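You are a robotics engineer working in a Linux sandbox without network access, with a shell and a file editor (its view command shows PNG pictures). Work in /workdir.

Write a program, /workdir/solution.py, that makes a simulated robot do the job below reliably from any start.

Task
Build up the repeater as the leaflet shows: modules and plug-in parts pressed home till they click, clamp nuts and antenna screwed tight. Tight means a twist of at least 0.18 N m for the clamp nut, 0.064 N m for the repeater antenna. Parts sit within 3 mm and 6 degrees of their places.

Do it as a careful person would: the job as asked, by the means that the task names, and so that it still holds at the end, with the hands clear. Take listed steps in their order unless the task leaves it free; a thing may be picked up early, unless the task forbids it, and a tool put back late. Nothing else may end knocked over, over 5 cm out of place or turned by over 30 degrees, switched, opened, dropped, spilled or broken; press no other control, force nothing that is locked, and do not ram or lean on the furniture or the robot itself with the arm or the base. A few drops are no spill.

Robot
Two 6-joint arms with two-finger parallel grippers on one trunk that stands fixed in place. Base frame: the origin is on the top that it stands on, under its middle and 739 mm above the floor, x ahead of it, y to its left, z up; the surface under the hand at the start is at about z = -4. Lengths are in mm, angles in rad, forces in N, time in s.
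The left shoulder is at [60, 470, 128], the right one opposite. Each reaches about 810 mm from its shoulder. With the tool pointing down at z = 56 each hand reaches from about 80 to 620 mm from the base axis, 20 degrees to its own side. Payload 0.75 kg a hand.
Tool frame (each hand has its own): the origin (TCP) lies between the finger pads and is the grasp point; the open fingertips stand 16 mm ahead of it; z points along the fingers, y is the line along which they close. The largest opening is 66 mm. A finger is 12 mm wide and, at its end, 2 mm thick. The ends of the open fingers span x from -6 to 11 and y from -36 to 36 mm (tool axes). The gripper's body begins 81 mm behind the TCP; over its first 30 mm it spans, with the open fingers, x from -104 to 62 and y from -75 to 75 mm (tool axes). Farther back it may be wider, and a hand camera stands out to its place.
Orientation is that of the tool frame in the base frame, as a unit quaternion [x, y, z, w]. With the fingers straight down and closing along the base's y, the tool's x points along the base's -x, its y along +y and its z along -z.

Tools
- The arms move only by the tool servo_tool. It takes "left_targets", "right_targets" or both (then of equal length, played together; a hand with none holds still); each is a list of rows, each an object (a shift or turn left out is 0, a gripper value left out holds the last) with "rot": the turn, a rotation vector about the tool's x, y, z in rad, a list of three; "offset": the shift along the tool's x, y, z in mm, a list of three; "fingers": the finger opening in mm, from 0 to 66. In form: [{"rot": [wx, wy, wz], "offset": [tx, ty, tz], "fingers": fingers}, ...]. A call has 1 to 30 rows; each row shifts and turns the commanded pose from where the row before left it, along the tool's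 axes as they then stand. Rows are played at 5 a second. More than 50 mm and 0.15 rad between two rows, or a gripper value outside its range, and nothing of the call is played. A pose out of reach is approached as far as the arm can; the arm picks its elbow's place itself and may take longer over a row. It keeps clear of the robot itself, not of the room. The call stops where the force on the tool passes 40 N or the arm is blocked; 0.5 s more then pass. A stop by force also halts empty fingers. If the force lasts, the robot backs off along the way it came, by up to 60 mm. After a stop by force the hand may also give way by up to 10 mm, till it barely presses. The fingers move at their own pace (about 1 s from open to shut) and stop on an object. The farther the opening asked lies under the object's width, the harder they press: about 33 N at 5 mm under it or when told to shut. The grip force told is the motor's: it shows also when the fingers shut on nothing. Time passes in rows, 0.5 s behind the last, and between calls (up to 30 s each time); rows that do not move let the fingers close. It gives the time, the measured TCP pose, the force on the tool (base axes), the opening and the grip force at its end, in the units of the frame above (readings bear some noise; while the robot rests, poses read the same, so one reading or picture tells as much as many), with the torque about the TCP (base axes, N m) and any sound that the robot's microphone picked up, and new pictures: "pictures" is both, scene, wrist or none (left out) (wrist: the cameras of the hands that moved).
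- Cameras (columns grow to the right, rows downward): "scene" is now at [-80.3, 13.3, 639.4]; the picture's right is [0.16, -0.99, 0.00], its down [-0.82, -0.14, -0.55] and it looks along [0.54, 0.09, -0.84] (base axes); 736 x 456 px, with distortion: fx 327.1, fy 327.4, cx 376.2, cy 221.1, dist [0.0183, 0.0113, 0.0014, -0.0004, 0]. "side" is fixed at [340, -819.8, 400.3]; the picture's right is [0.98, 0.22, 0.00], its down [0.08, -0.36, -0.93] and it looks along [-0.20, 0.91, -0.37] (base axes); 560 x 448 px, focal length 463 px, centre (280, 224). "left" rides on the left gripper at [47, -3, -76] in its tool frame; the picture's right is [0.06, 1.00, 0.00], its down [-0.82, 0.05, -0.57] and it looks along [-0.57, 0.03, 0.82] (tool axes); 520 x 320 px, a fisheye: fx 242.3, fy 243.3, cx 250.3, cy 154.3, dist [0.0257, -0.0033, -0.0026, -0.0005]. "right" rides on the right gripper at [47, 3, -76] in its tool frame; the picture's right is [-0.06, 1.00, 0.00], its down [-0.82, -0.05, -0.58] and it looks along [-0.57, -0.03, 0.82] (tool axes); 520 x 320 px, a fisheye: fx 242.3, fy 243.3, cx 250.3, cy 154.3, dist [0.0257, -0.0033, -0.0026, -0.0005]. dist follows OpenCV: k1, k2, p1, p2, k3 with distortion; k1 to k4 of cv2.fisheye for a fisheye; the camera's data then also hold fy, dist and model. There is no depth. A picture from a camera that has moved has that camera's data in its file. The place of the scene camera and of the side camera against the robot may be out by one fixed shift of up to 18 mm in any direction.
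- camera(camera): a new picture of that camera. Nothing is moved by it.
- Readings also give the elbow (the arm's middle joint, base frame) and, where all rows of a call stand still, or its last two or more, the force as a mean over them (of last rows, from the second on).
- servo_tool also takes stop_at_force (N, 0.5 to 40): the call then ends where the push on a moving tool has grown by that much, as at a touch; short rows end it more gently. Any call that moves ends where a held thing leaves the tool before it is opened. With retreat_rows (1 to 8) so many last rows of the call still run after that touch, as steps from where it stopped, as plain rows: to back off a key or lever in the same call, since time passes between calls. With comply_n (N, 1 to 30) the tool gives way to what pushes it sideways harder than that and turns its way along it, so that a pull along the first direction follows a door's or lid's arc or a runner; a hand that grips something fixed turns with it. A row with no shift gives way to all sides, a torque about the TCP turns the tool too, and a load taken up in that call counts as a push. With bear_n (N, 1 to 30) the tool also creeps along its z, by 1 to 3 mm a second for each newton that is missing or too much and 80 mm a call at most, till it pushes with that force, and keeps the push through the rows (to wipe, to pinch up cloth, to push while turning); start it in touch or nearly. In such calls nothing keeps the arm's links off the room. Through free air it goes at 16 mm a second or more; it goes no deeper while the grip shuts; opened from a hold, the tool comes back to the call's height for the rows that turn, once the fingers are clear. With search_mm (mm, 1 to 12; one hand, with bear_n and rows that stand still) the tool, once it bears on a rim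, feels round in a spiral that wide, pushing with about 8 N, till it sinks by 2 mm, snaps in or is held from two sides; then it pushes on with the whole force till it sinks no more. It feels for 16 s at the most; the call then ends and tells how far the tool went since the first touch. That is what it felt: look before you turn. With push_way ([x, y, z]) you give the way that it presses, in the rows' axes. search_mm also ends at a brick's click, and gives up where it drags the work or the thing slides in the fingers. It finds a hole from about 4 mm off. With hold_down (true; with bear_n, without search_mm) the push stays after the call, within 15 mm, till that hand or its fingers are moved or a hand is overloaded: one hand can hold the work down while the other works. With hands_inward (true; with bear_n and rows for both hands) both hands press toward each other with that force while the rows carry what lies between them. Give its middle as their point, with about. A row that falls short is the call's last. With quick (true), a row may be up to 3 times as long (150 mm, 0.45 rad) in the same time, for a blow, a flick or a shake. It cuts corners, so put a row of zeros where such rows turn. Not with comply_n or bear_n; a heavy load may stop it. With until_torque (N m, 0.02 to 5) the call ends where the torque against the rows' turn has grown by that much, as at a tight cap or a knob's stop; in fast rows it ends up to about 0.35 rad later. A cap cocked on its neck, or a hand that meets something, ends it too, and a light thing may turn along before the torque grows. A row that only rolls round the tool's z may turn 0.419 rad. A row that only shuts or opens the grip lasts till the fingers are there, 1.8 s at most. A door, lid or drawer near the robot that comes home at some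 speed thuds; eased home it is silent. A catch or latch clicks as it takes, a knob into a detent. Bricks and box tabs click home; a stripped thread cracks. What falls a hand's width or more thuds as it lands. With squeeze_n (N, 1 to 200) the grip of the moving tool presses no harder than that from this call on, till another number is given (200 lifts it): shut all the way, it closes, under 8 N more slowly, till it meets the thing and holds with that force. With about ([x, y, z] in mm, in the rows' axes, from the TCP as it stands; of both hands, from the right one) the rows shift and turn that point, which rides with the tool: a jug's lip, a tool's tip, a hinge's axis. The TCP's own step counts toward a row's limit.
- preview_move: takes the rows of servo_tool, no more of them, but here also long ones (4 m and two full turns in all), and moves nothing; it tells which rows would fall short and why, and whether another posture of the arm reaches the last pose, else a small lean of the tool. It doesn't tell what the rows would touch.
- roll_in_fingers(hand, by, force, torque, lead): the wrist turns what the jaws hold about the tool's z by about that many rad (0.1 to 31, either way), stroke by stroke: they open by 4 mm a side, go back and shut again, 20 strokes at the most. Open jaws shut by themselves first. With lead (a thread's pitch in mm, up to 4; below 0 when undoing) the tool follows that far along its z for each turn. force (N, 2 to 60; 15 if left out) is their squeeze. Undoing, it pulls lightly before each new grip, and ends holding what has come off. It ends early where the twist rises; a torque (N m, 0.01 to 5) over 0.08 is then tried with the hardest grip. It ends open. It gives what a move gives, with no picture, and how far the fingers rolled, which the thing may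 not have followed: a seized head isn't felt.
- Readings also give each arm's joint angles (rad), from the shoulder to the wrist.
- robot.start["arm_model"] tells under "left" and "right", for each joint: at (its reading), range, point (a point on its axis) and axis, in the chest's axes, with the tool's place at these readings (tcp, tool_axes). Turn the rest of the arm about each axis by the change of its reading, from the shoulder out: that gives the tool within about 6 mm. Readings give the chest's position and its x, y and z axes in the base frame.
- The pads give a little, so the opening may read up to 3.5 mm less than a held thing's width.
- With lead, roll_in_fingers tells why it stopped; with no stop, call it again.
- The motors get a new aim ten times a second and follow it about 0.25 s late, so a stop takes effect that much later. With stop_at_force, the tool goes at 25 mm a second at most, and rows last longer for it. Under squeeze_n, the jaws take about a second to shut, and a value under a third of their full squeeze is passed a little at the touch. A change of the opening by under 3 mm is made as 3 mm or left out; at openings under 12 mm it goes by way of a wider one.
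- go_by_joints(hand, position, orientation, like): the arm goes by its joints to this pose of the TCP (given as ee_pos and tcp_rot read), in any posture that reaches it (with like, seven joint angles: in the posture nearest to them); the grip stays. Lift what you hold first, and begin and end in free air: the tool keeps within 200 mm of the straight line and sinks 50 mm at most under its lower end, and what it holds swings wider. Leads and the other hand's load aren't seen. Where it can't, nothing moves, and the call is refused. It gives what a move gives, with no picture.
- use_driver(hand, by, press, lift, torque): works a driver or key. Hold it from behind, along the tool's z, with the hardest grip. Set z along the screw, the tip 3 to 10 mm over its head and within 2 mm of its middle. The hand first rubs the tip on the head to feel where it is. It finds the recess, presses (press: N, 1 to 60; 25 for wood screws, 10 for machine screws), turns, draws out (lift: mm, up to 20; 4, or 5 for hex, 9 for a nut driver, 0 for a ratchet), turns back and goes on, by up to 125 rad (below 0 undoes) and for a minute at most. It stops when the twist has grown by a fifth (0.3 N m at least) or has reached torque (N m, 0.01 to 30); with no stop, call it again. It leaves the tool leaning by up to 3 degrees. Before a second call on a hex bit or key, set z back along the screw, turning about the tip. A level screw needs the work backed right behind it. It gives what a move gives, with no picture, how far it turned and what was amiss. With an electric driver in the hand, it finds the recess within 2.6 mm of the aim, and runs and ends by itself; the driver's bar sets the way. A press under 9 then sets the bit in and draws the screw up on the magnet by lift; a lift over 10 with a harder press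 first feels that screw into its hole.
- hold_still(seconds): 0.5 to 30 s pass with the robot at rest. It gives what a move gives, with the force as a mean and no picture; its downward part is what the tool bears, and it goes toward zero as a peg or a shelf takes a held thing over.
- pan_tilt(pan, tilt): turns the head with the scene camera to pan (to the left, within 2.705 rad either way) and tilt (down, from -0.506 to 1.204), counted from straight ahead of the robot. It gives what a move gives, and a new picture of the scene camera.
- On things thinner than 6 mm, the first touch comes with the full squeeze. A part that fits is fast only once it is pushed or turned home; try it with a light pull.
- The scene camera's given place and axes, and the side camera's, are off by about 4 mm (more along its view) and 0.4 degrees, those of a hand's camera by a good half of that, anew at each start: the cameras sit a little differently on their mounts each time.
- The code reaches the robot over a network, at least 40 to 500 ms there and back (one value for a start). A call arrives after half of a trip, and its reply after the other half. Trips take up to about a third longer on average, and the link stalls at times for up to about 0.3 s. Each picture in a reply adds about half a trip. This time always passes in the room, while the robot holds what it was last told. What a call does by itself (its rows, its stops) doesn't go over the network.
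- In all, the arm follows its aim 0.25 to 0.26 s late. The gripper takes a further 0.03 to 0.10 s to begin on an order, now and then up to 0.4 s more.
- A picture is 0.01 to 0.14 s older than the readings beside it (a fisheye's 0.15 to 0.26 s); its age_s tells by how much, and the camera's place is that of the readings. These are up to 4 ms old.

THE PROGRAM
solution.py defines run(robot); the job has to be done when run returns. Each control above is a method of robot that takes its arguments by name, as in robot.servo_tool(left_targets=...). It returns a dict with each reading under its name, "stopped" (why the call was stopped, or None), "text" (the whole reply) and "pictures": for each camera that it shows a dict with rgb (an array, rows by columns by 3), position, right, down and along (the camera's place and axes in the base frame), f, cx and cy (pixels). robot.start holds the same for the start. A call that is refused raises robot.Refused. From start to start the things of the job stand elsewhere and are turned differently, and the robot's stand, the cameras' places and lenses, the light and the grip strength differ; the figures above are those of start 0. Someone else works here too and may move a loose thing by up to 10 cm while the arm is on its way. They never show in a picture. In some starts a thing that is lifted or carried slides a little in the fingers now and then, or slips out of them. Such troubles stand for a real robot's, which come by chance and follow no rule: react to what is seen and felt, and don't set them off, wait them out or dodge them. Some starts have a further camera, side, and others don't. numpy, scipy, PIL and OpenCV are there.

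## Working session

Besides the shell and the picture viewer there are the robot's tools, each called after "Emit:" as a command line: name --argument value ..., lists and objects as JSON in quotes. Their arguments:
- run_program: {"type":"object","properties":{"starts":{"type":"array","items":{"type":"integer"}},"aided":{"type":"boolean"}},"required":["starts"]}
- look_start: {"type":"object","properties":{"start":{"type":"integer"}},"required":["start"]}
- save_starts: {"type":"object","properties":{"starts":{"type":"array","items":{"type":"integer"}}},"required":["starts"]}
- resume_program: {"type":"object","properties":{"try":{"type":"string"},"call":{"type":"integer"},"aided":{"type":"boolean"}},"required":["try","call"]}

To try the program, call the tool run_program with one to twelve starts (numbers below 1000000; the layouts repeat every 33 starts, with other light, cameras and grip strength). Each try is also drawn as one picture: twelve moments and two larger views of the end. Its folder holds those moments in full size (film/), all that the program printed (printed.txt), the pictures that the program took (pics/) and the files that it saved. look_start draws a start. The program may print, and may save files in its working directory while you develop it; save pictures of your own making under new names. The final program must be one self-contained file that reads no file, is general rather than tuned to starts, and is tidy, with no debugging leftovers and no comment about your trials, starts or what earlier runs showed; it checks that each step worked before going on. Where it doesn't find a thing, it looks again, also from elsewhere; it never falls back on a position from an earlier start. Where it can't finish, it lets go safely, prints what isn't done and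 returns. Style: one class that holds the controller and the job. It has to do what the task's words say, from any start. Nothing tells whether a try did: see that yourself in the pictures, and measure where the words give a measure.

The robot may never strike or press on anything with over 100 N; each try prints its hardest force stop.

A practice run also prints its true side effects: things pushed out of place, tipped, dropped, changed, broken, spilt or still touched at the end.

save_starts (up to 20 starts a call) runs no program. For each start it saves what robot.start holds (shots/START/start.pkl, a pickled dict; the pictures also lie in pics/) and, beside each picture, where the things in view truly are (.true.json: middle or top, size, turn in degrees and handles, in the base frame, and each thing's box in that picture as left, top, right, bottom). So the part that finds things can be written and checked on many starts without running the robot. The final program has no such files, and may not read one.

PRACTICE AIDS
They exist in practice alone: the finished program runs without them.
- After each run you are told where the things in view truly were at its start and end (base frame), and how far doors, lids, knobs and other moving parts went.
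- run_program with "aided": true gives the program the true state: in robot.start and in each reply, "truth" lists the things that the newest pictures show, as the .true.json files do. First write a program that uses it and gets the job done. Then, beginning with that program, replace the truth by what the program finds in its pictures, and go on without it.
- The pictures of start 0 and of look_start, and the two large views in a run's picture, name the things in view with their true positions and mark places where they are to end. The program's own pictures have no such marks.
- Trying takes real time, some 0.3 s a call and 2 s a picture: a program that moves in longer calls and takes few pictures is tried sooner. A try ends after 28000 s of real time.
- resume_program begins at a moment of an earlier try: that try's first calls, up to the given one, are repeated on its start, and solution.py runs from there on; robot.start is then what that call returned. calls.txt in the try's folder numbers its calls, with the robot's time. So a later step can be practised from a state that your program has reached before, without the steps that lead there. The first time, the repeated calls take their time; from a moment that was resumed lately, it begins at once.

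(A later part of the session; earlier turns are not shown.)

```bash
cd /workdir && cat src/p3_vision.py src/p4_things.py
```

```text
# ---------------------------------------------------------------- pictures

PAINTS = {
    "red": (145, 40, 34), "blue": (42, 76, 153), "green": (40, 104, 50), "yellow": (196, 157, 30),
    "orange": (180, 74, 28), "purple": (92, 52, 135), "teal": (36, 112, 110), "pink": (190, 92, 125),
    "brown": (88, 54, 38), "beige": (182, 163, 120), "gold": (170, 140, 78),
    "light": None, "dark": None, "any": None,
}
PAINT_NAMES = list(PAINTS)


def make_view(picture):
    """A picture with its lens and the camera's pose as the robot reads it."""
    left, _, right = np.linalg.svd(np.stack([picture[k] for k in ("right", "down", "along")], 1))
    rgb = np.asarray(picture["rgb"], np.float32)
    return Record(
        rgb=rgb, soft=cv2.GaussianBlur(rgb, (0, 0), 0.7), pose=pose_of(picture["position"], left @ right),
        focal=np.array([picture["f"], picture.get("fy", picture["f"])]),
        centre=np.array([picture["cx"], picture["cy"]]),
        dist=np.array(picture.get("dist", np.zeros(5)), float), fisheye=picture.get("model") == "fisheye",
        clear=np.ones(rgb.shape[:2], bool), slopes={})


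def project(view, points):
    """Pixels of points that are given in the camera's frame."""
    x, y, z = np.moveaxis(points, -1, 0)
    k = view.dist
    if view.fisheye:
        r = np.hypot(x, y) + 1e-9
        angle = np.minimum(np.arctan2(r, z), 1.6)
        a2 = angle * angle
        gain = angle * (1 + a2 * (k[0] + a2 * (k[1] + a2 * (k[2] + a2 * k[3])))) / r
        u, v = x * gain, y * gain
    else:
        x, y = x / np.maximum(z, 1), y / np.maximum(z, 1)
        r2 = np.minimum(x * x + y * y, 3.5)
        gain = 1 + r2 * (k[0] + r2 * (k[1] + r2 * k[4]))
        u = x * gain + 2 * k[2] * x * y + k[3] * (r2 + 2 * x * x)
        v = y * gain + k[2] * (r2 + 2 * y * y) + 2 * k[3] * x * y
    return np.stack([u, v], -1) * view.focal + view.centre


def pixels_of(view, points):
    return project(view, place(inverse(view.pose), points))


def rays_of(view, pixels):
    """Directions in the base frame along which pixels look."""
    matrix = np.array([[view.focal[0], 0, view.centre[0]], [0, view.focal[1], view.centre[1]], [0, 0, 1]])
    undistort = cv2.fisheye.undistortPoints if view.fisheye else cv2.undistortPoints
    flat = undistort(np.asarray(pixels, float).reshape(-1, 1, 2), matrix, view.dist).reshape(-1, 2)
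    return unit(np.c_[flat, np.ones(len(flat))] @ view.pose[:3, :3].T)


def on_level(view, pixels, height):
    rays = rays_of(view, pixels)
    return view.pose[:3, 3] + rays * (height - view.pose[2, 3]) / np.minimum(rays[:, 2:], -1e-3)


def lookup(image, pixels):
    """Values of the nearest pixels; zero outside the image."""
    u, v = np.rint(pixels[..., 0]).astype(int), np.rint(pixels[..., 1]).astype(int)
    inside = (u >= 2) & (v >= 2) & (u < image.shape[1] - 2) & (v < image.shape[0] - 2)
    return image[v * inside, u * inside] * inside


def sample(image, pixels):
    return cv2.remap(image, pixels.astype(np.float32), None, cv2.INTER_LINEAR, borderMode=cv2.BORDER_REPLICATE)


def chroma(rgb):
    """Hue and saturation as a complex number that shading leaves alone."""
    r, g, b = np.moveaxis(np.asarray(rgb, np.float32), -1, 0)
    return (r - (g + b) / 2 + 0.866j * (g - b)) / (r + g + b + 25)


def likeness(rgb, paint):
    """Is about one higher on the paint than beside it."""
    if PAINTS[paint] is None:
        return np.log(rgb.mean(-1) + 12) * (-3 if paint == "dark" else 3)
    ratio = chroma(rgb) / chroma(PAINTS[paint])
    return np.clip(1.3 * (ratio.real - 2 * np.maximum(abs(ratio.imag) - 0.1, 0)), 0, 1.2)


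# ---------------------------------------------------------------- models

def strokes(start, end, front, back, paint, radius=0.0, spacing=2.5):
    """Samples of an edge that shows while its front face is seen and its back face is not."""
    start, end = np.array(start, float), np.array(end, float)
    length = np.linalg.norm(end - start)
    count = int(np.clip(round(length / spacing), 1, 16))
    points = start + np.outer((np.arange(count) + 0.8) / (count + 0.6), end - start)
    rest = np.r_[unit(end - start), front, back, radius, length / count, PAINT_NAMES.index(paint)]
    return np.c_[points, np.tile(rest, (count, 1))]


def model(*pieces):
    """Edges to fit and boxes that fill space, of several pieces together."""
    return Record(edges=np.vstack([piece.edges for piece in pieces]),
                  boxes=[box for piece in pieces for box in piece.boxes])


def mark(corners, paint):
    """A flat patch; its corners run anticlockwise as it is seen."""
    corners = np.array(corners, float)
    normal = unit(np.cross(corners[1] - corners[0], corners[2] - corners[1]))
    return Record(boxes=[], edges=np.vstack(
        [strokes(a, b, normal, -normal, paint, spacing=2) for a, b in zip(corners, np.roll(corners, -1, 0))]))


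def oblong(middle, width, height, paint, across=EX, up=EY):
    return mark([middle + i * width / 2 * across + j * height / 2 * up
                 for i, j in ((-1, -1), (1, -1), (1, 1), (-1, 1))], paint)


def disc(middle, diameter, paint, facing=1):
    count = int(np.clip(diameter * 1.5, 10, 24))
    angles = facing * np.arange(count) * 2 * np.pi / count
    radius = diameter / 2 / np.cos(np.pi / count)
    return mark(middle + radius * np.c_[np.cos(angles), np.sin(angles), 0 * angles], paint)


def solid(low, high):
    return Record(edges=np.zeros((0, 15)), boxes=[np.array([low, high], float)])


def block(width, depth, foot, top, paint, rounding=0.0, x=0.0, y=0.0):
    """A box with rounded edges."""
    middle, half = np.array([x, y, (foot + top) / 2]), np.array([width, depth, top - foot]) / 2
    edges = []
    for front, back in itertools.permutations([EX, EY, EZ, -EX, -EY, -EZ], 2):
        along = np.cross(front, back)
        if along.any():
            centre, reach = middle + (front + back) * (half - rounding), along * (half - rounding)
            edges.append(strokes(centre - reach, centre + reach, front, back, paint, rounding))
    return Record(edges=np.vstack(edges), boxes=[np.array([middle - half, middle + half])])


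def rod(diameter, foot, top, paint, x=0.0, y=0.0):
    """An upright cylinder."""
    low, high, radius = np.array([x, y, foot]), np.array([x, y, top]), diameter / 2
    edges = [strokes(a, b, 0 * EX, 0 * EX, paint, radius, 2) for a, b in ((low, high), (high, low))]
    for end, facing in ((high, 1), (low, -1)):
        near = disc(end, diameter, paint, facing).edges
        near[:, 9:12] = unit(near[:, :3] - end)
        far = np.c_[near[:, :3], -near[:, 3:6], near[:, 9:12], near[:, 6:9], near[:, 12:]]
        edges += [near, far]
    half = np.array([radius, radius, 0])
    return Record(edges=np.vstack(edges), boxes=[np.array([low - half, high + half])])


def hidden(eye, points, boxes, margin):
    """Which points have a box, grown by the margin, between them and the eye."""
    if not len(boxes):
        return np.zeros(len(points), bool)
    way = (eye - points)[:, None, None] + 1e-9
    grown = np.array(boxes) + [[-margin], [margin]]
    spans = (grown - points[:, None, None]) / way
    enter, leave = spans.min(2).max(2), spans.max(2).min(2)
    return ((enter < leave) & (enter > 0) & (enter < 1)).any(1)


def unhidden(eye, points, hiders):
    """Which points the eye sees past the (model, pose) hiders."""
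    seen = np.ones(len(points), bool)
    for shape, pose in hiders:
        into = inverse(pose)
        seen &= ~hidden(place(into, eye), place(into, points), shape.boxes, 1.0)
    return seen


def outline(sight):
    """The edge samples of a model that a view shows, and how they move with the model."""
    view, edges = sight.view, sight.model.edges
    pose = inverse(sight.camera) @ sight.pose
    eye = inverse(pose)[:3, 3]
    gaze = unit(edges[:, :3] - eye)
    front, back = dot(gaze, edges[:, 6:9]), dot(gaze, edges[:, 9:12])
    flat = dot(edges[:, 6:9], edges[:, 9:12]) < -0.9
    shown = (front <= np.where(flat, -0.2, 0)) & (back >= 0)
    edges, gaze = edges[shown], gaze[shown]
    outward = unit(np.cross(gaze, edges[:, 3:6]))
    own = edges[:, :3] + outward * edges[:, 12:13]
    points = place(pose, own)
    pixels = project(view, points)
    keep = lookup(view.clear, pixels) & ~hidden(eye, own, sight.model.boxes, 0.15)
    keep[keep] = unhidden(sight.camera[:3, 3], place(sight.pose, own[keep]), sight.hiders)
    edges, points, pixels = edges[keep], points[keep], pixels[keep]
    flow = np.stack([project(view, points + 0.01 * axis) - pixels for axis in np.eye(3)], -1) / 0.01
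    tangent = np.einsum("nij,nj->ni", flow, edges[:, 3:6] @ pose[:3, :3].T)
    flow = np.concatenate([flow, np.cross((points - pose[:3, 3])[:, None], flow)], -1)
    return Record(pixels=pixels, normals=unit(np.c_[-tangent[:, 1], tangent[:, 0]]), flow=flow,
                  weights=np.minimum(np.linalg.norm(tangent, axis=1) * edges[:, 13] / 4, 1),
                  paints=edges[:, 14].astype(int))


def find_edges(view, line, reach):
    """How far along its normal each sample's edge lies in the picture, and how clear it is."""
    span = int(np.ceil(reach.max())) + 4
    steps = np.arange(-span, span + 0.1, 0.5)
    colours = sample(view.soft, line.pixels[:, None] + line.normals[:, None] * steps[:, None])
    fall = np.zeros(colours.shape[:2])
    for index in np.unique(line.paints):
        level = likeness(colours[line.paints == index], PAINT_NAMES[index])
        drop = level[:, :-6] - level[:, 6:]
        fall[line.paints == index, 3:-3] = abs(drop) if PAINT_NAMES[index] == "any" else drop
    peak = (fall >= np.roll(fall, 1, 1)) & (fall >= np.roll(fall, -1, 1)) & (abs(steps) <= reach[:, None])
    merit = np.where(peak, np.tanh(1.5 * fall) * np.exp(-0.7 * (steps / reach[:, None]) ** 2), 0)
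    rows = np.arange(len(merit))
    best = np.clip(merit.argmax(1), 6, len(steps) - 7)
    near = colours[rows[:, None], best[:, None] + np.arange(-6, 7)]
    level = dot(near, (near[:, 3] - near[:, 9])[:, None])
    slope = level[:, :-2] - level[:, 2:]
    top = slope[:, 2:-2].argmax(1) + 2
    before, at, after = (slope[rows, top + k] for k in (-1, 0, 1))
    fine = np.clip(0.5 * (before - after) / np.minimum(before - 2 * at + after, -1e-6), -1, 1)
    clarity = np.clip((fall[rows, best] - 0.12) / 0.35, 0, 1) * (merit[rows, best] > 0)
    return steps[best] + 0.5 * (top - 5 + fine), clarity


def edge_field(view, paint):
    """For each pixel the direction in which the paint ends nearby, as a complex number."""
    if paint not in view.slopes:
        level = cv2.GaussianBlur(likeness(view.soft, paint).astype(np.float32), (0, 0), 1.3)
        slope = -(cv2.Sobel(level, -1, 1, 0) + 1j * cv2.Sobel(level, -1, 0, 1))
        view.slopes[paint] = (slope / np.hypot(abs(slope), 0.7) * view.clear).astype(np.complex64)
    return view.slopes[paint]


def agreement(view, line, shifts, skip):
    """How much of an outline lies on edges after each shift of its samples, of which some are skipped."""
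    pixels, normals, weights, paints = (a[::skip] for a in (line.pixels, line.normals, line.weights, line.paints))
    score, pixels = np.zeros(len(shifts)), pixels + shifts
    for index in np.unique(paints):
        some = paints == index
        slope = lookup(edge_field(view, PAINT_NAMES[index]), pixels[:, some]) * (normals[some] @ [1, -1j])
        along = abs(slope.real) if PAINT_NAMES[index] == "any" else slope.real
        score += np.maximum(along - abs(slope.imag), 0) @ weights[some] * skip
    return score


def rough_guesses(sights, lines, flows, count):
    """The likeliest parameters, from a grid along the directions that move the picture most."""
    flow = np.concatenate(flows)
    _, sizes, ways = np.linalg.svd(flow.reshape(-1, flow.shape[-1]) / np.sqrt(len(flow)), full_matrices=False)
    wide = min(int((sizes > 1.6).sum()), 4)
    if not wide:
        return [np.zeros(flow.shape[-1])]
    pitch = max(2.2, (np.prod(5 * sizes[:wide]) / 24000) ** (1 / wide))
    axes = [np.arange(-int(2.6 * size / pitch), int(2.6 * size / pitch) + 1) * pitch for size in sizes[:wide]]
    grid = np.stack(np.meshgrid(*axes), -1).reshape(-1, wide)
    grid = grid[np.linalg.norm(grid / sizes[:wide], axis=1) <= 2.9]
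    trials = (grid / sizes[:wide]) @ ways[:wide]
    score, skip = np.zeros(len(trials)), 1 + len(flow) // 170
    for sight, line, flow in zip(sights, lines, flows):
        score += agreement(sight.view, line, np.tensordot(trials, flow[::skip], (1, 2)), skip)
    score = score / (sum(line.weights.sum() for line in lines) + 1e-9) - 0.006 * dot(trials, trials)
    guesses, floor = [], 0.7 * score.max()
    while len(guesses) < count and (not guesses or score.max() > floor):
        best = score.argmax()
        guesses.append(trials[best])
        score[np.linalg.norm(grid - grid[best], axis=1) < 2.5 * pitch] = -np.inf
    return guesses


def sight_of(view, shape, pose, camera=None, hiders=()):
    """A model at a pose as a view should show it; hiders are (model, pose) pairs."""
    return Record(view=view, model=shape, pose=pose, camera=view.pose if camera is None else camera, hiders=hiders)


def fit(sights_at, spread, tries=3):
    """Finds the parameters for which the sights that sights_at() lists match their pictures.

    The spread tells how far the parameters may be from zero: one deviation for each, or a
    root of their covariance. The share in the result is the part of the edges that was found.
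    """
    root = np.diag(spread) if np.ndim(spread) == 1 else np.asarray(spread)
    size = root.shape[1]

    def relative(scaled):
        return [inverse(sight.camera) @ sight.pose for sight in sights_at(root @ scaled)]

    base = relative(np.zeros(size))
    moves = np.stack([[difference(a, b) * 1e3 for a, b in zip(relative(1e-3 * axis), base)]
                      for axis in np.eye(size)], -1)

    def settle(scaled):
        for reach in (6, 4, 3, 2.5, 2.5):
            tolerance = max(0.3 * reach, 0.8)
            stiffness, pull = np.zeros((size, size)), np.zeros(size)
            found, sought = [], []
            for sight, move in zip(sights_at(root @ scaled), moves):
                line = outline(sight)
                sought.append(line.weights.sum())
                if not len(line.pixels):
                    found.append(0.0)
                    continue
                gaps, clarity = find_edges(sight.view, line, np.full(len(line.pixels), reach))
                slopes = np.einsum("ni,nij->nj", line.normals, line.flow) @ move
                weights = line.weights * clarity / (1 + (gaps / tolerance) ** 2) ** (1 if reach > 3 else 2)
                weights = weights / (0.25 + 0.01 * weights.sum())
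                stiffness += slopes.T @ (slopes * weights[:, None])
                pull += slopes.T @ (gaps * weights)
                found.append((line.weights * clarity / (1 + (gaps / 1.2) ** 4)).sum())
            scaled = scaled + np.linalg.solve(stiffness + np.eye(size), pull - scaled)
        found, sought = np.array(found), np.array(sought)
        return Record(x=root @ scaled, cov=root @ np.linalg.inv(stiffness + np.eye(size)) @ root.T,
                      share=found.sum() / (sought.sum() + 1), shares=found / (sought + 1),
                      found=found, sought=sought, strain=np.linalg.norm(scaled))

    sights = sights_at(np.zeros(len(root)))
    lines = [outline(sight) for sight in sights]
    guesses = [np.zeros(size)]
    if tries and sum(len(line.pixels) for line in lines):
        guesses = rough_guesses(sights, lines, [line.flow @ move for line, move in zip(lines, moves)], tries)
    return max(map(settle, guesses), key=lambda result: result.share - 0.004 * result.strain ** 2)



def plan_of(view, frame, xs, ys):
    """The picture redrawn from above on the frame's xy plane, and where the view has that plane clear."""
    x, y = np.meshgrid(xs, ys)
    points = place(inverse(view.pose) @ frame, np.c_[x.ravel(), y.ravel(), 0 * x.ravel()]).reshape(*x.shape, 3)
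    pixels = project(view, points)
    return sample(view.rgb, pixels), lookup(view.clear, pixels) & (points[..., 2] > 0)


def cover(view, hulls, margin):
    """Marks the convex hulls of sets of points, in the camera's frame, as not clear."""
    covered = np.zeros(view.clear.shape, np.uint8)
    for points in hulls:
        cv2.fillConvexPoly(covered, cv2.convexHull(np.rint(project(view, points)).astype(np.int32)), 1)
    view.clear &= cv2.dilate(covered, cv2.getStructuringElement(cv2.MORPH_ELLIPSE, (2 * margin + 1,) * 2)) == 0
    view.slopes.clear()

# ---------------------------------------------------------------- the bench and the kit
# The bench's frame and the chassis's lie on the table under the chassis: x to the right, y to the rear.

def at(x, y, z):
    return np.array([x, y, z], float)


BAYS = {"red": -78, "blue": -26, "green": 26, "yellow": 78}
BAY_FLOOR, CHASSIS_TOP, MODULE_TOP, STUD_TOP = 12.0, 40.0, 72.0, 91.0
POST_X, POST_Y = 116.0, 46.0
SOCKET = at(117.8, -50.1, 50.5)
TRAY_AT = at(300, 10, 18)


def chassis_model():
    pieces = [solid((-136, y - 7, 0), (136, y + 7, CHASSIS_TOP - 0.6)) for y in (-68.5, 67.5)]
    ribs = np.r_[-136, np.add.outer(list(BAYS.values()), (-16.8, 16.8)).ravel(), 136]
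    pieces += [solid((a, -75, 0), (b, 75, CHASSIS_TOP - 0.6)) for a, b in ribs.reshape(-1, 2)]
    for paint, x in BAYS.items():
        pieces += [oblong(at(x, -0.9, CHASSIS_TOP - 0.5), 33.7, 122.1, "dark"), oblong(at(x, 0, 13), 8.5, 60.5, "light"),
                   oblong(at(x, -75.6, 32.5), 32.4, 9.1, paint, up=EZ)]
    for x in (-POST_X, POST_X):
        pieces += [disc(at(x, POST_Y, MODULE_TOP + 0.3), 14.1, "light"),
                   solid((x - 6, POST_Y - 6, 0), (x + 6, POST_Y + 6, MODULE_TOP)),
                   solid((x - 2.3, POST_Y - 2.3, 0), (x + 2.3, POST_Y + 2.3, STUD_TOP))]
    return model(*pieces, disc(SOCKET, 18.2, "light"), solid(SOCKET - (8, 8, 12), SOCKET + (8, 8, 0)),
                 solid(SOCKET - (2.5, 2.5, 0), SOCKET + (2.5, 2.5, 9)))


def tray_model():
    pieces = [oblong(TRAY_AT, 240, 209.8, "light"), solid(TRAY_AT - (120, 105, 18), TRAY_AT + (120, 105, 0))]
    pieces += [disc(TRAY_AT + (x + dx, -80.1, 0), 6.7, "dark") for x in (-90, -30, 30) for dx in (-17, 17)]
    pieces += [oblong(TRAY_AT + (x, -27, 0), 14.1, 7, "dark") for x in (-90, -30, 30, 90)]
    return model(*pieces, *(oblong(TRAY_AT + (x, 26, 0), 22.2, 5, "dark") for x in (-90, -30)))


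def fingers_model(width):
    """The edges of the fingers that their own camera sees against what lies behind."""
    edges = []
    for ends in ([(14.84, 15, -14), (8.58, 2.53, 16.37)], [(8.58, 0, 16.37), (-1.09, 0, 16.38)],
                 [(-1.09, 0, 16.38), (-17.57, 4.48, -30)]):
        ends = np.array(ends) + width / 2 * EY
        edges += [strokes(*pair, 0 * EX, 0 * EX, "dark", spacing=1.5) for pair in (ends, ends[::-1] * (1, -1, 1))]
    return Record(edges=np.vstack(edges), boxes=[])


CHASSIS, TRAY = chassis_model(), tray_model()
TABLE = solid((-1500, -1500, -100), (1500, 1500, 0))
ROOM = model(solid((-800, -900, 0), (-600, 500, 900)), solid((-800, 362, 0), (1500, 600, 900)))
OTHER_KIT = model(solid((485, -48, 0), (730, 92, 22)), solid((485, -85, 15), (730, 115, 50)),
                  solid((640, -90, 0), (730, 110, 90)), solid((715, -150, 0), (1400, 400, 330)))
LEAFLET = solid((-215, 0, -120), (215, 300, 0))
LEAFLET_AT = shift(0, 152, 0) @ turn("x", 56 * DEG)
STAND = model(solid((-50, -50, 0), (50, 50, 60)), solid((-25, -58, 0), (25, 58, 45)), solid((-58, -25, 0), (58, 25, 45)),
              solid((-200, -30, 0), (28, 30, 200)), solid((-250, -60, 200), (0, 60, 720)),
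              *(solid((-190, y - 70, 0), (130, y + 70, 80)) for y in (-470, 470)),
              *(solid((15, y - 55, 0), (105, y + 55, 170)) for y in (-470, 470)),
              *(solid((-200, y - 104, -20), (160, y + 104, 3)) for y in (-470, 470)))
```

```bash
cd /workdir && cat src/p5_kit.py src/p5b_find.py src/p7_plan.py
```

```text
def pinches(frame, width, points, angles, depths, final=True, cost=0.0, tip=FINGER_TIP):
    """Grasps that close along a frame's y, come from its z turned by an angle, and reach a depth past a point.

    Each row holds the tool's pose in the part's frame, the width, a cost and whether the part can be
    seated from it. Earlier points and depths are preferred.
    """
    rows = []
    for (i, point), angle, (k, depth), flip in itertools.product(enumerate(points), angles, enumerate(depths), (0, np.pi)):
        pose = (shift(*point) @ frame @ turn("y", np.pi + angle * DEG) @ turn("z", flip) @ shift(*(depth * EZ - tip)))
        rows.append(np.r_[pose.ravel(), width, cost + 0.35 * i + 0.3 * k, final])
    return np.array(rows)


def fits_hand(shape, rows):
    """Which grasps keep the hand off the part, and the fingertips too when it stands off."""
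    poses, body = rows[:, :16].reshape(-1, 4, 4), [(shape, np.eye(4))]
    return ((clearance(balls_at(poses, HAND_BALLS), body) > 8)
            & (clearance(balls_at(poses, finger_balls(rows[0, 16] + 4)), body) > 1)
            & (clearance(balls_at(poses @ shift(z=-STANDOFF), finger_balls(0)), body) > 6))


STANDOFF = 48.0
ACROSS_X, ACROSS_Y, ACROSS_Z = turn("z", np.pi / 2), np.eye(4), turn("x", np.pi / 2)
UPRIGHT, UPSIDE_DOWN = np.eye(4), turn("x", np.pi)
ON_BACK, ON_FRONT = turn("x", -np.pi / 2), turn("x", np.pi / 2)
ON_LEFT, ON_RIGHT = turn("y", -np.pi / 2), turn("y", np.pi / 2)


def part_of(name, kind, paint, shape, seat, depth, grasps, rests, turns, spots=()):
    """A part of the kit: its seat in the chassis's frame, how deep it goes in, and in how many turns it looks alike."""
    low, high = np.min(shape.boxes, (0, 1)), np.max(shape.boxes, (0, 1))
    corners = np.array(list(itertools.product(*zip(low, high))))
    skin = np.array(list(itertools.product(*(np.linspace(a, b, int((b - a) / 16) + 2) for a, b in zip(low, high)))))
    middle, grasps = (low + high) / 2, np.vstack([rows[fits_hand(shape, rows)] for rows in grasps])
    slant = np.arccos(unit(place(grasps[:, :16].reshape(-1, 4, 4), HAND_CAMERA))[:, 2]) / DEG
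    return Record(
        proud=2.0, lift=75.0 if kind == "module" else 40.0, name=name, kind=kind, paint=paint, model=shape, seat=shift(*seat), depth=depth, spots=np.reshape(spots, (-1, 7)),
        middle=middle, size=high - low, top=high[2], balls=np.c_[skin, np.zeros(len(skin))],
        rests=[shift(z=-place(rest, corners - middle)[:, 2].min()) @ rest @ shift(*-middle) for rest in rests],
        twins=turn("z", np.arange(turns) * 2 * np.pi / turns),
        grasps=Record(poses=grasps[:, :16].reshape(-1, 4, 4), widths=grasps[:, 16], costs=grasps[:, 17],
                      final=grasps[:, 18] > 0, views=0.04 * np.maximum(abs(slant - 34) - 16, 0)),
        pose=None, seated=False)


def module(name, paint, slot):
    body = block(32, 119.3, 2.5, 59.9, paint, 0.9)
    body.edges = body.edges[body.edges[:, 8] > -0.5]
    at_foot = body.edges[:, 11] < -0.5
    body.edges[at_foot, 9:12] = -body.edges[at_foot, 6:9]
    body.boxes = solid((-16, -60, 0), (16, 60, 60)).boxes
    pieces = [body, oblong(at(0, 32.7, 60), 24.8, 6.3, "dark")]
    pieces += [oblong(at(16 * side, 0, 30), 70.2, 30.3, "light", side * EY, EZ) for side in (-1, 1)]
    pieces += [disc(at(x, LINK_Y, 60), 5.3, "dark") for x in (-9, 9) if abs(BAYS[paint] + x) < 80]
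    pieces += [oblong(at(0, FRONT_Y, 60), *slot, "dark"),
               rod(4.3, 60, 70, "light", y=REAR_Y) if paint == "green" else oblong(at(0, REAR_Y, 60), *slot, "dark")]
    spots = [(x, 60 * side, z, 0, side, 0, side) for x in (-8, -4, 0, 4, 8) for z in (44, 48) for side in (-1, 1)]
    spots += [(x, y, 30 + 30 * side, 0, 0, side, side) for x in (-8, 8) for y in (-38, -25, 0, 25, 42) for side in (-1, 1)]
    grasps = [pinches(ACROSS_X, 32, [(0, 0, 42), (0, -18, 42), (0, 18, 42)], range(-180, 180, 10), [3]),
              pinches(ACROSS_Z, 60, [(0, -4, 30), (0, -30, 30), (0, 34, 30)], range(0, 360, 10), [3, -4], final=False)]
    return part_of(name, "module", paint, model(*pieces), (BAYS[paint], 0, BAY_FLOOR), CHASSIS_TOP - BAY_FLOOR, grasps,
                   [ON_LEFT, ON_RIGHT, UPRIGHT, UPSIDE_DOWN, ON_BACK, ON_FRONT], 1, spots)


def plug(name, kind, paint, shape, x, y, body, depth):
    """A flat plug-in part; its frame lies under the middle of its body."""
    width, thickness, height = body
    span = height if kind == "link" else height + depth
    grasps = [pinches(ACROSS_X, width, [(0, 0, height - d) for d in (11, 8.5, 6)], np.arange(-135, 136, 7.5), [4, 2, 0]),
              pinches(ACROSS_Y, thickness, [(0, 0, height - 12)], range(-30, 31, 15), [0], cost=0.3),
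              pinches(ACROSS_Z, span, [(0, 0, height - span / 2)], range(0, 360, 15), [3, 1], final=False, cost=0.6)]
    return part_of(name, kind, paint, shape, (x, y, MODULE_TOP), depth, grasps, [ON_BACK], 2)


def link(name, paint, x):
    shape = model(block(43.6, 11.8, 0, 19.8, paint, 2.3), *(rod(4.5, -9.7, 0, "gold", x) for x in (-17, 17)))
    return plug(name, "link", paint, shape, x, LINK_Y, (44, 12, 20), 10)


def fuse(name, y):
    shape = model(block(25.8, 9, 0, 19.9, "beige", 1), block(20.3, 3.7, -8, 1.5, "light", 1.5))
    return plug(name, "fuse", "beige", shape, BAYS["red"], y, (26, 9, 20), 8)


def crystal(name, paint, bay, y):
    flange = [oblong(at(0, 5.5 * side, 1), 20, 2, "light", -side * EX, EZ) for side in (-1, 1)]
    shape = model(block(19, 10, 0.2, 23.7, paint, 2.5), *flange, block(12, 5.3, -8, 1, "gold", 1),
                  solid((-10, -5.5, 0), (10, 5.5, 2)))
    return plug(name, "crystal", paint, shape, BAYS[bay], y, (20, 11, 24), 8)


def plan_key():
    shape = model(block(18, 9.2, 0, 34.2, "red", 2.5), block(12, 5.3, -8, 1, "gold", 1))
    return plug("plan key", "key", "red", shape, BAYS["green"], FRONT_Y, (18, 9, 34), 8)


def knob():
    grasps = [pinches(ACROSS_X, 20, [(0, 0, 9)], np.arange(-180, 180, 7.5), [4, 1])]
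    return part_of("squelch knob", "knob", "dark", rod(19.3, 0, 17.6, "dark"), (BAYS["green"], REAR_Y, MODULE_TOP), 10,
                   grasps, [UPRIGHT, ON_BACK], 24)


def nut(name, x):
    shape = model(disc(at(0, 0, 14), 24.9, "light"), disc(at(0, 0, 14), 6, "dark"), solid((-12.5, -12.5, 0), (12.5, 12.5, 14)))
    grasps = [pinches(ACROSS_X, 25, [(0, 0, 7)], [0], [3.5], tip=FINGER_TIP * EZ),
              pinches(ACROSS_X, 25, [(0, 0, 7)], range(-45, 46, 15), [2], final=False, cost=0.3)]
    return part_of(name, "nut", "light", shape, (x, POST_Y, MODULE_TOP + 10), STUD_TOP - MODULE_TOP - 10, grasps, [UPRIGHT], 24)


def antenna():
    shape = model(rod(12.3, 12, 84, "dark"), rod(15, 0, 12, "dark"))
    grasps = [pinches(ACROSS_X, 12, [(0, 0, 64)], [0], [0], tip=FINGER_TIP * EZ)]
    return part_of("antenna", "antenna", "dark", shape, SOCKET, 9, grasps, [ON_BACK], 24)


def clamp_bar():
    shape = model(oblong(at(0, 0, 10), 256, 16, "light"), solid((-128, -8, 0), (128, 8, 10)),
                  *(disc(at(x, 0, 10), 6.6, "dark") for x in (-POST_X, POST_X)))
    grasps = [pinches(ACROSS_Y, 16, [(0, 0, 5), (-15, 0, 5), (15, 0, 5)], range(-30, 31, 10), [2.5, 1])]
    return part_of("clamp bar", "bar", "light", shape, (0, POST_Y, MODULE_TOP), STUD_TOP - MODULE_TOP, grasps, [UPRIGHT], 2)


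LINK_Y, FRONT_Y, REAR_Y = -48, -16, 14


def kit():
    """The parts in the leaflet's order."""
    return [module("power module", "red", (21.4, 4.5)), module("receiver module", "blue", (12.7, 6.1)),
            module("control module", "green", (12.7, 6.1)), module("transmitter module", "yellow", (12.7, 6.1)),
            clamp_bar(), nut("left clamp nut", -POST_X), nut("right clamp nut", POST_X),
            link("orange link", "orange", -52), link("white link", "light", 0), link("black link", "dark", 52),
            fuse("rear fuse", REAR_Y), fuse("front fuse", FRONT_Y),
            crystal("teal crystal", "teal", "blue", REAR_Y), crystal("purple crystal", "purple", "blue", FRONT_Y),
            crystal("brown crystal", "brown", "yellow", REAR_Y), crystal("pink crystal", "pink", "yellow", FRONT_Y),
            knob(), plan_key(), antenna()]


RESTING = np.array([3, 3, 0.9, 0.01, 0.01, 0.08])


def glance(view, shape, pose, reach, hiders=(), plane=(EX, EY)):
    """Slides a model in a plane by up to the reach; gives the best agreement with the picture, and its pose."""
    line = outline(sight_of(view, shape, pose, hiders=hiders))
    if len(line.pixels) < 8:
        return 0.0, pose
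    pitch = 2.0 / np.median(norm(line.flow[:, 0, :3]))
    steps = np.arange(-int(reach / pitch), int(reach / pitch) + 1) * pitch
    slides = np.stack(np.meshgrid(steps, steps), -1).reshape(-1, 2) @ plane
    skip = 1 + len(line.pixels) // 90
    scores = agreement(view, line, np.tensordot(slides @ view.pose[:3, :3], line.flow[::skip, :, :3], (1, 2)), skip)
    return scores.max() / (line.weights.sum() + 3), shift(*slides[scores.argmax()]) @ pose


def markings(view, part, pose, hiders):
    """How well the painted and the bare spots bear out a module's front and its top, each from -1 to 1."""
    points, normals = place(pose, part.spots[:, :3]), part.spots[:, 3:6] @ pose[:3, :3].T
    pixels, eye, bare = pixels_of(view, points), view.pose[:3, 3], chroma((100, 96, 82))
    seen = (dot(unit(eye - points), normals) > 0.25) & lookup(view.clear, pixels) & unhidden(eye, points, hiders)
    strength = ((chroma(sample(view.soft, pixels[None])[0]) - bare) / (chroma(PAINTS[part.paint]) - bare)).real
    votes, axes = seen * np.clip((strength - 0.23) / 0.14, -1, 1) * part.spots[:, 6], abs(part.spots[:, 4:6])
    return votes @ axes / (1 + seen @ axes)


def refit(view, part, pose, spread, hiders=(), tries=2):
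    """The part's pose near a guess; the spread is that of shifts of its middle and of turns about it."""
    middle, back = pose @ shift(*part.middle), shift(*-part.middle)
    result = fit(lambda x: [sight_of(view, part.model, nudged(middle, x) @ back, hiders=hiders)], spread, tries)
    result.pose = nudged(middle, result.x) @ back
    return result


def best_of(view, part, poses, reach, spread, hiders=(), plane=(EX, EY)):
    """The best fit from the few poses that look likeliest at a glance."""
    guesses = sorted((glance(view, part.model, pose, reach, hiders, plane) for pose in poses), key=lambda g: -g[0])
    return max((refit(view, part, pose, spread, hiders, 0) for _, pose in guesses[:4]), key=lambda result: result.share)


def recognise(view, part, foot, reach, hiders=()):
    """The likeliest way for the part to rest near a point of its support."""
    boxlike, poses = part.kind == "module", []
    for rest in part.rests[::1 + boxlike]:
        turns = 2 if boxlike else len(part.twins) if rest[2, 2] > 0.9 else 1
        poses += list(shift(*foot) @ turn("z", np.arange(0, 6.28 / turns, min(0.27, 10 / part.size.max()))) @ rest)
    best = best_of(view, part, poses, reach, RESTING, hiders)
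    if boxlike:
        flips = [best.pose @ shift(z=30) @ turn(axis, np.pi) @ shift(z=-30) for axis in "xyz"]
        results = [best] + [refit(view, part, flip, RESTING, hiders, 0) for flip in flips]
        best = max(results, key=lambda result: result.share + 0.15 * markings(view, part, result.pose, hiders).sum())
    best.sure = not boxlike or markings(view, part, best.pose, hiders).min() > 0.45
    return best

    # ------------------------------------------------------------ planning

    def grasp_costs(self, part, poses, usable, gape):
        """By pose, hand and grasp: how awkward it is to hold the part there; infinite where it can't be."""
        grasps, bodies = part.grasps, self.bodies(part)
        costs = np.full((len(poses), len(HANDS), len(usable)), np.inf)
        pairs = np.argwhere(usable & (poses[:, 2, :3] @ grasps.poses[:, :3, 2].T < -0.3))
        for batch in np.array_split(pairs, len(pairs) // 1500 + 1):
            for side, hand in enumerate(HANDS):
                tools = poses[batch[:, 0]] @ grasps.poses[batch[:, 1]]
                joints = joints_for(hand, np.array([tools, tools @ shift(z=-STANDOFF), shift(z=part.lift) @ tools]))
                slack = np.where(abs(joints - joints[0]).max((0, 2)) < 0.7, joint_room(joints).min(0), -1)
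                some = np.flatnonzero(slack > 0)
                _, fore, tool = arm_frames(hand, joints[:2, some])
                room = clearance(np.concatenate([balls_at(tool, HAND_BALLS), balls_at(fore, FOREARM_BALLS)], 2), bodies).min(0)
                some, room = some[room > 3], room[room > 3]
                widths, gaps = grasps.widths[batch[some, 1]], np.zeros(len(some))
                for width in np.unique(widths):
                    balls = np.vstack([finger_balls(min(width + gape, OPEN))] + [
                        finger_balls(min(width + gape, OPEN))[::3] - (0, 0, back, 0) for back in (20, STANDOFF)])
                    gaps[widths == width] = clearance(balls_at(tools[some[widths == width]], balls), bodies, 4.0)
                cost = (0.06 * np.maximum(15 - room, 0) + 0.25 * (4 - gaps) + 4 * np.maximum(0.25 - slack[some], 0)
                        + 1.0 * (1 + tools[some, 2, 2]))
                costs[batch[some, 0], side, batch[some, 1]] = np.where(gaps > 0.3, cost, np.inf)
        return costs

    def free_spots(self, part, count):
        """Places on the table, well apart, where the part can be set down."""
        x, y = np.meshgrid(np.arange(-360, 481, 20), np.arange(-260, 141, 20))
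        feet = place(self.bench(), np.c_[x.ravel(), y.ravel(), 0 * x.ravel()])
        balls = np.c_[feet + 5 * EZ, np.full(len(feet), norm(part.size[[0, 2]]) / 2)]
        room = clearance(balls[:, None], self.bodies(part)[1:], 70.0)
        reach = np.array([abs(norm(feet - shoulder) - 440) for shoulder in SHOULDERS.values()])
        merit = np.where(room > 18, room - 0.2 * reach.min(0) - 0.05 * reach.max(0), -np.inf)
        spots = []
        while len(spots) < count and np.isfinite(merit.max()):
            spots.append(feet[merit.argmax()])
            merit[norm(feet - spots[-1]) < 75] = -np.inf
        return spots

    def plan(self, part):
        """The first move of the easiest way to the part's seat: a hand, a grasp and where to set it down, if at all."""
        grasps = part.grasps
        starts, seats = part.pose @ part.twins, self.chassis() @ part.seat @ part.twins
        first = self.grasp_costs(part, starts, np.ones(len(grasps.costs), bool), PICK_GAPE)
        last = self.grasp_costs(part, shift(z=part.proud) @ seats, grasps.final, SEAT_GAPE)
        take, seat = first.min(0) + grasps.costs, last.min(0) + grasps.views
        onward, stops = seat, None
        for breadth in (30, 150):
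            if (take + onward).min() < 5 + REGRASP * (breadth > 30) * 2:
                break
            usable = np.zeros(len(grasps.costs), bool)
            for costs in (*take, *(seat + grasps.costs)):
                ranked = np.argsort(costs)[:np.isfinite(costs).sum()]
                usable[ranked[:breadth // 2]] = usable[ranked[::len(ranked) // breadth + 1]] = True
            usable[grasps.costs == 0] |= breadth > 30
            stops = np.array([shift(*spot) @ turn("z", yaw * DEG) @ rest for spot in self.free_spots(part, 14)
                              for yaw in range(0, 360, 30) for rest in part.rests]).reshape(-1, 4, 4)
            stops = stops[clearance(balls_at(stops, part.balls), self.bodies(part)[1:]) > 15]
            middle = self.grasp_costs(part, stops, usable, PICK_GAPE)
            for _ in range(3):
                via = middle + (middle + grasps.costs + onward).min((1, 2), keepdims=True) + REGRASP
                onward = np.minimum(seat, via.min(0, initial=np.inf))
        total = take + onward
        if not np.isfinite(total.min()):
            raise RuntimeError("no grasp leads to its place")
        side, grasp = np.unravel_index(total.argmin(), total.shape)
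        part.pose = starts[first[:, side, grasp].argmin()]
        direct = onward[side, grasp] == seat[side, grasp]
        return Record(hand=HANDS[side], index=grasp, grasp=grasps.poses[grasp], width=grasps.widths[grasp], cost=total.min(),
                      twin=part.twins[last[:, side, grasp].argmin()],
                      stop=None if direct else stops[via[:, side, grasp].argmin()])
```

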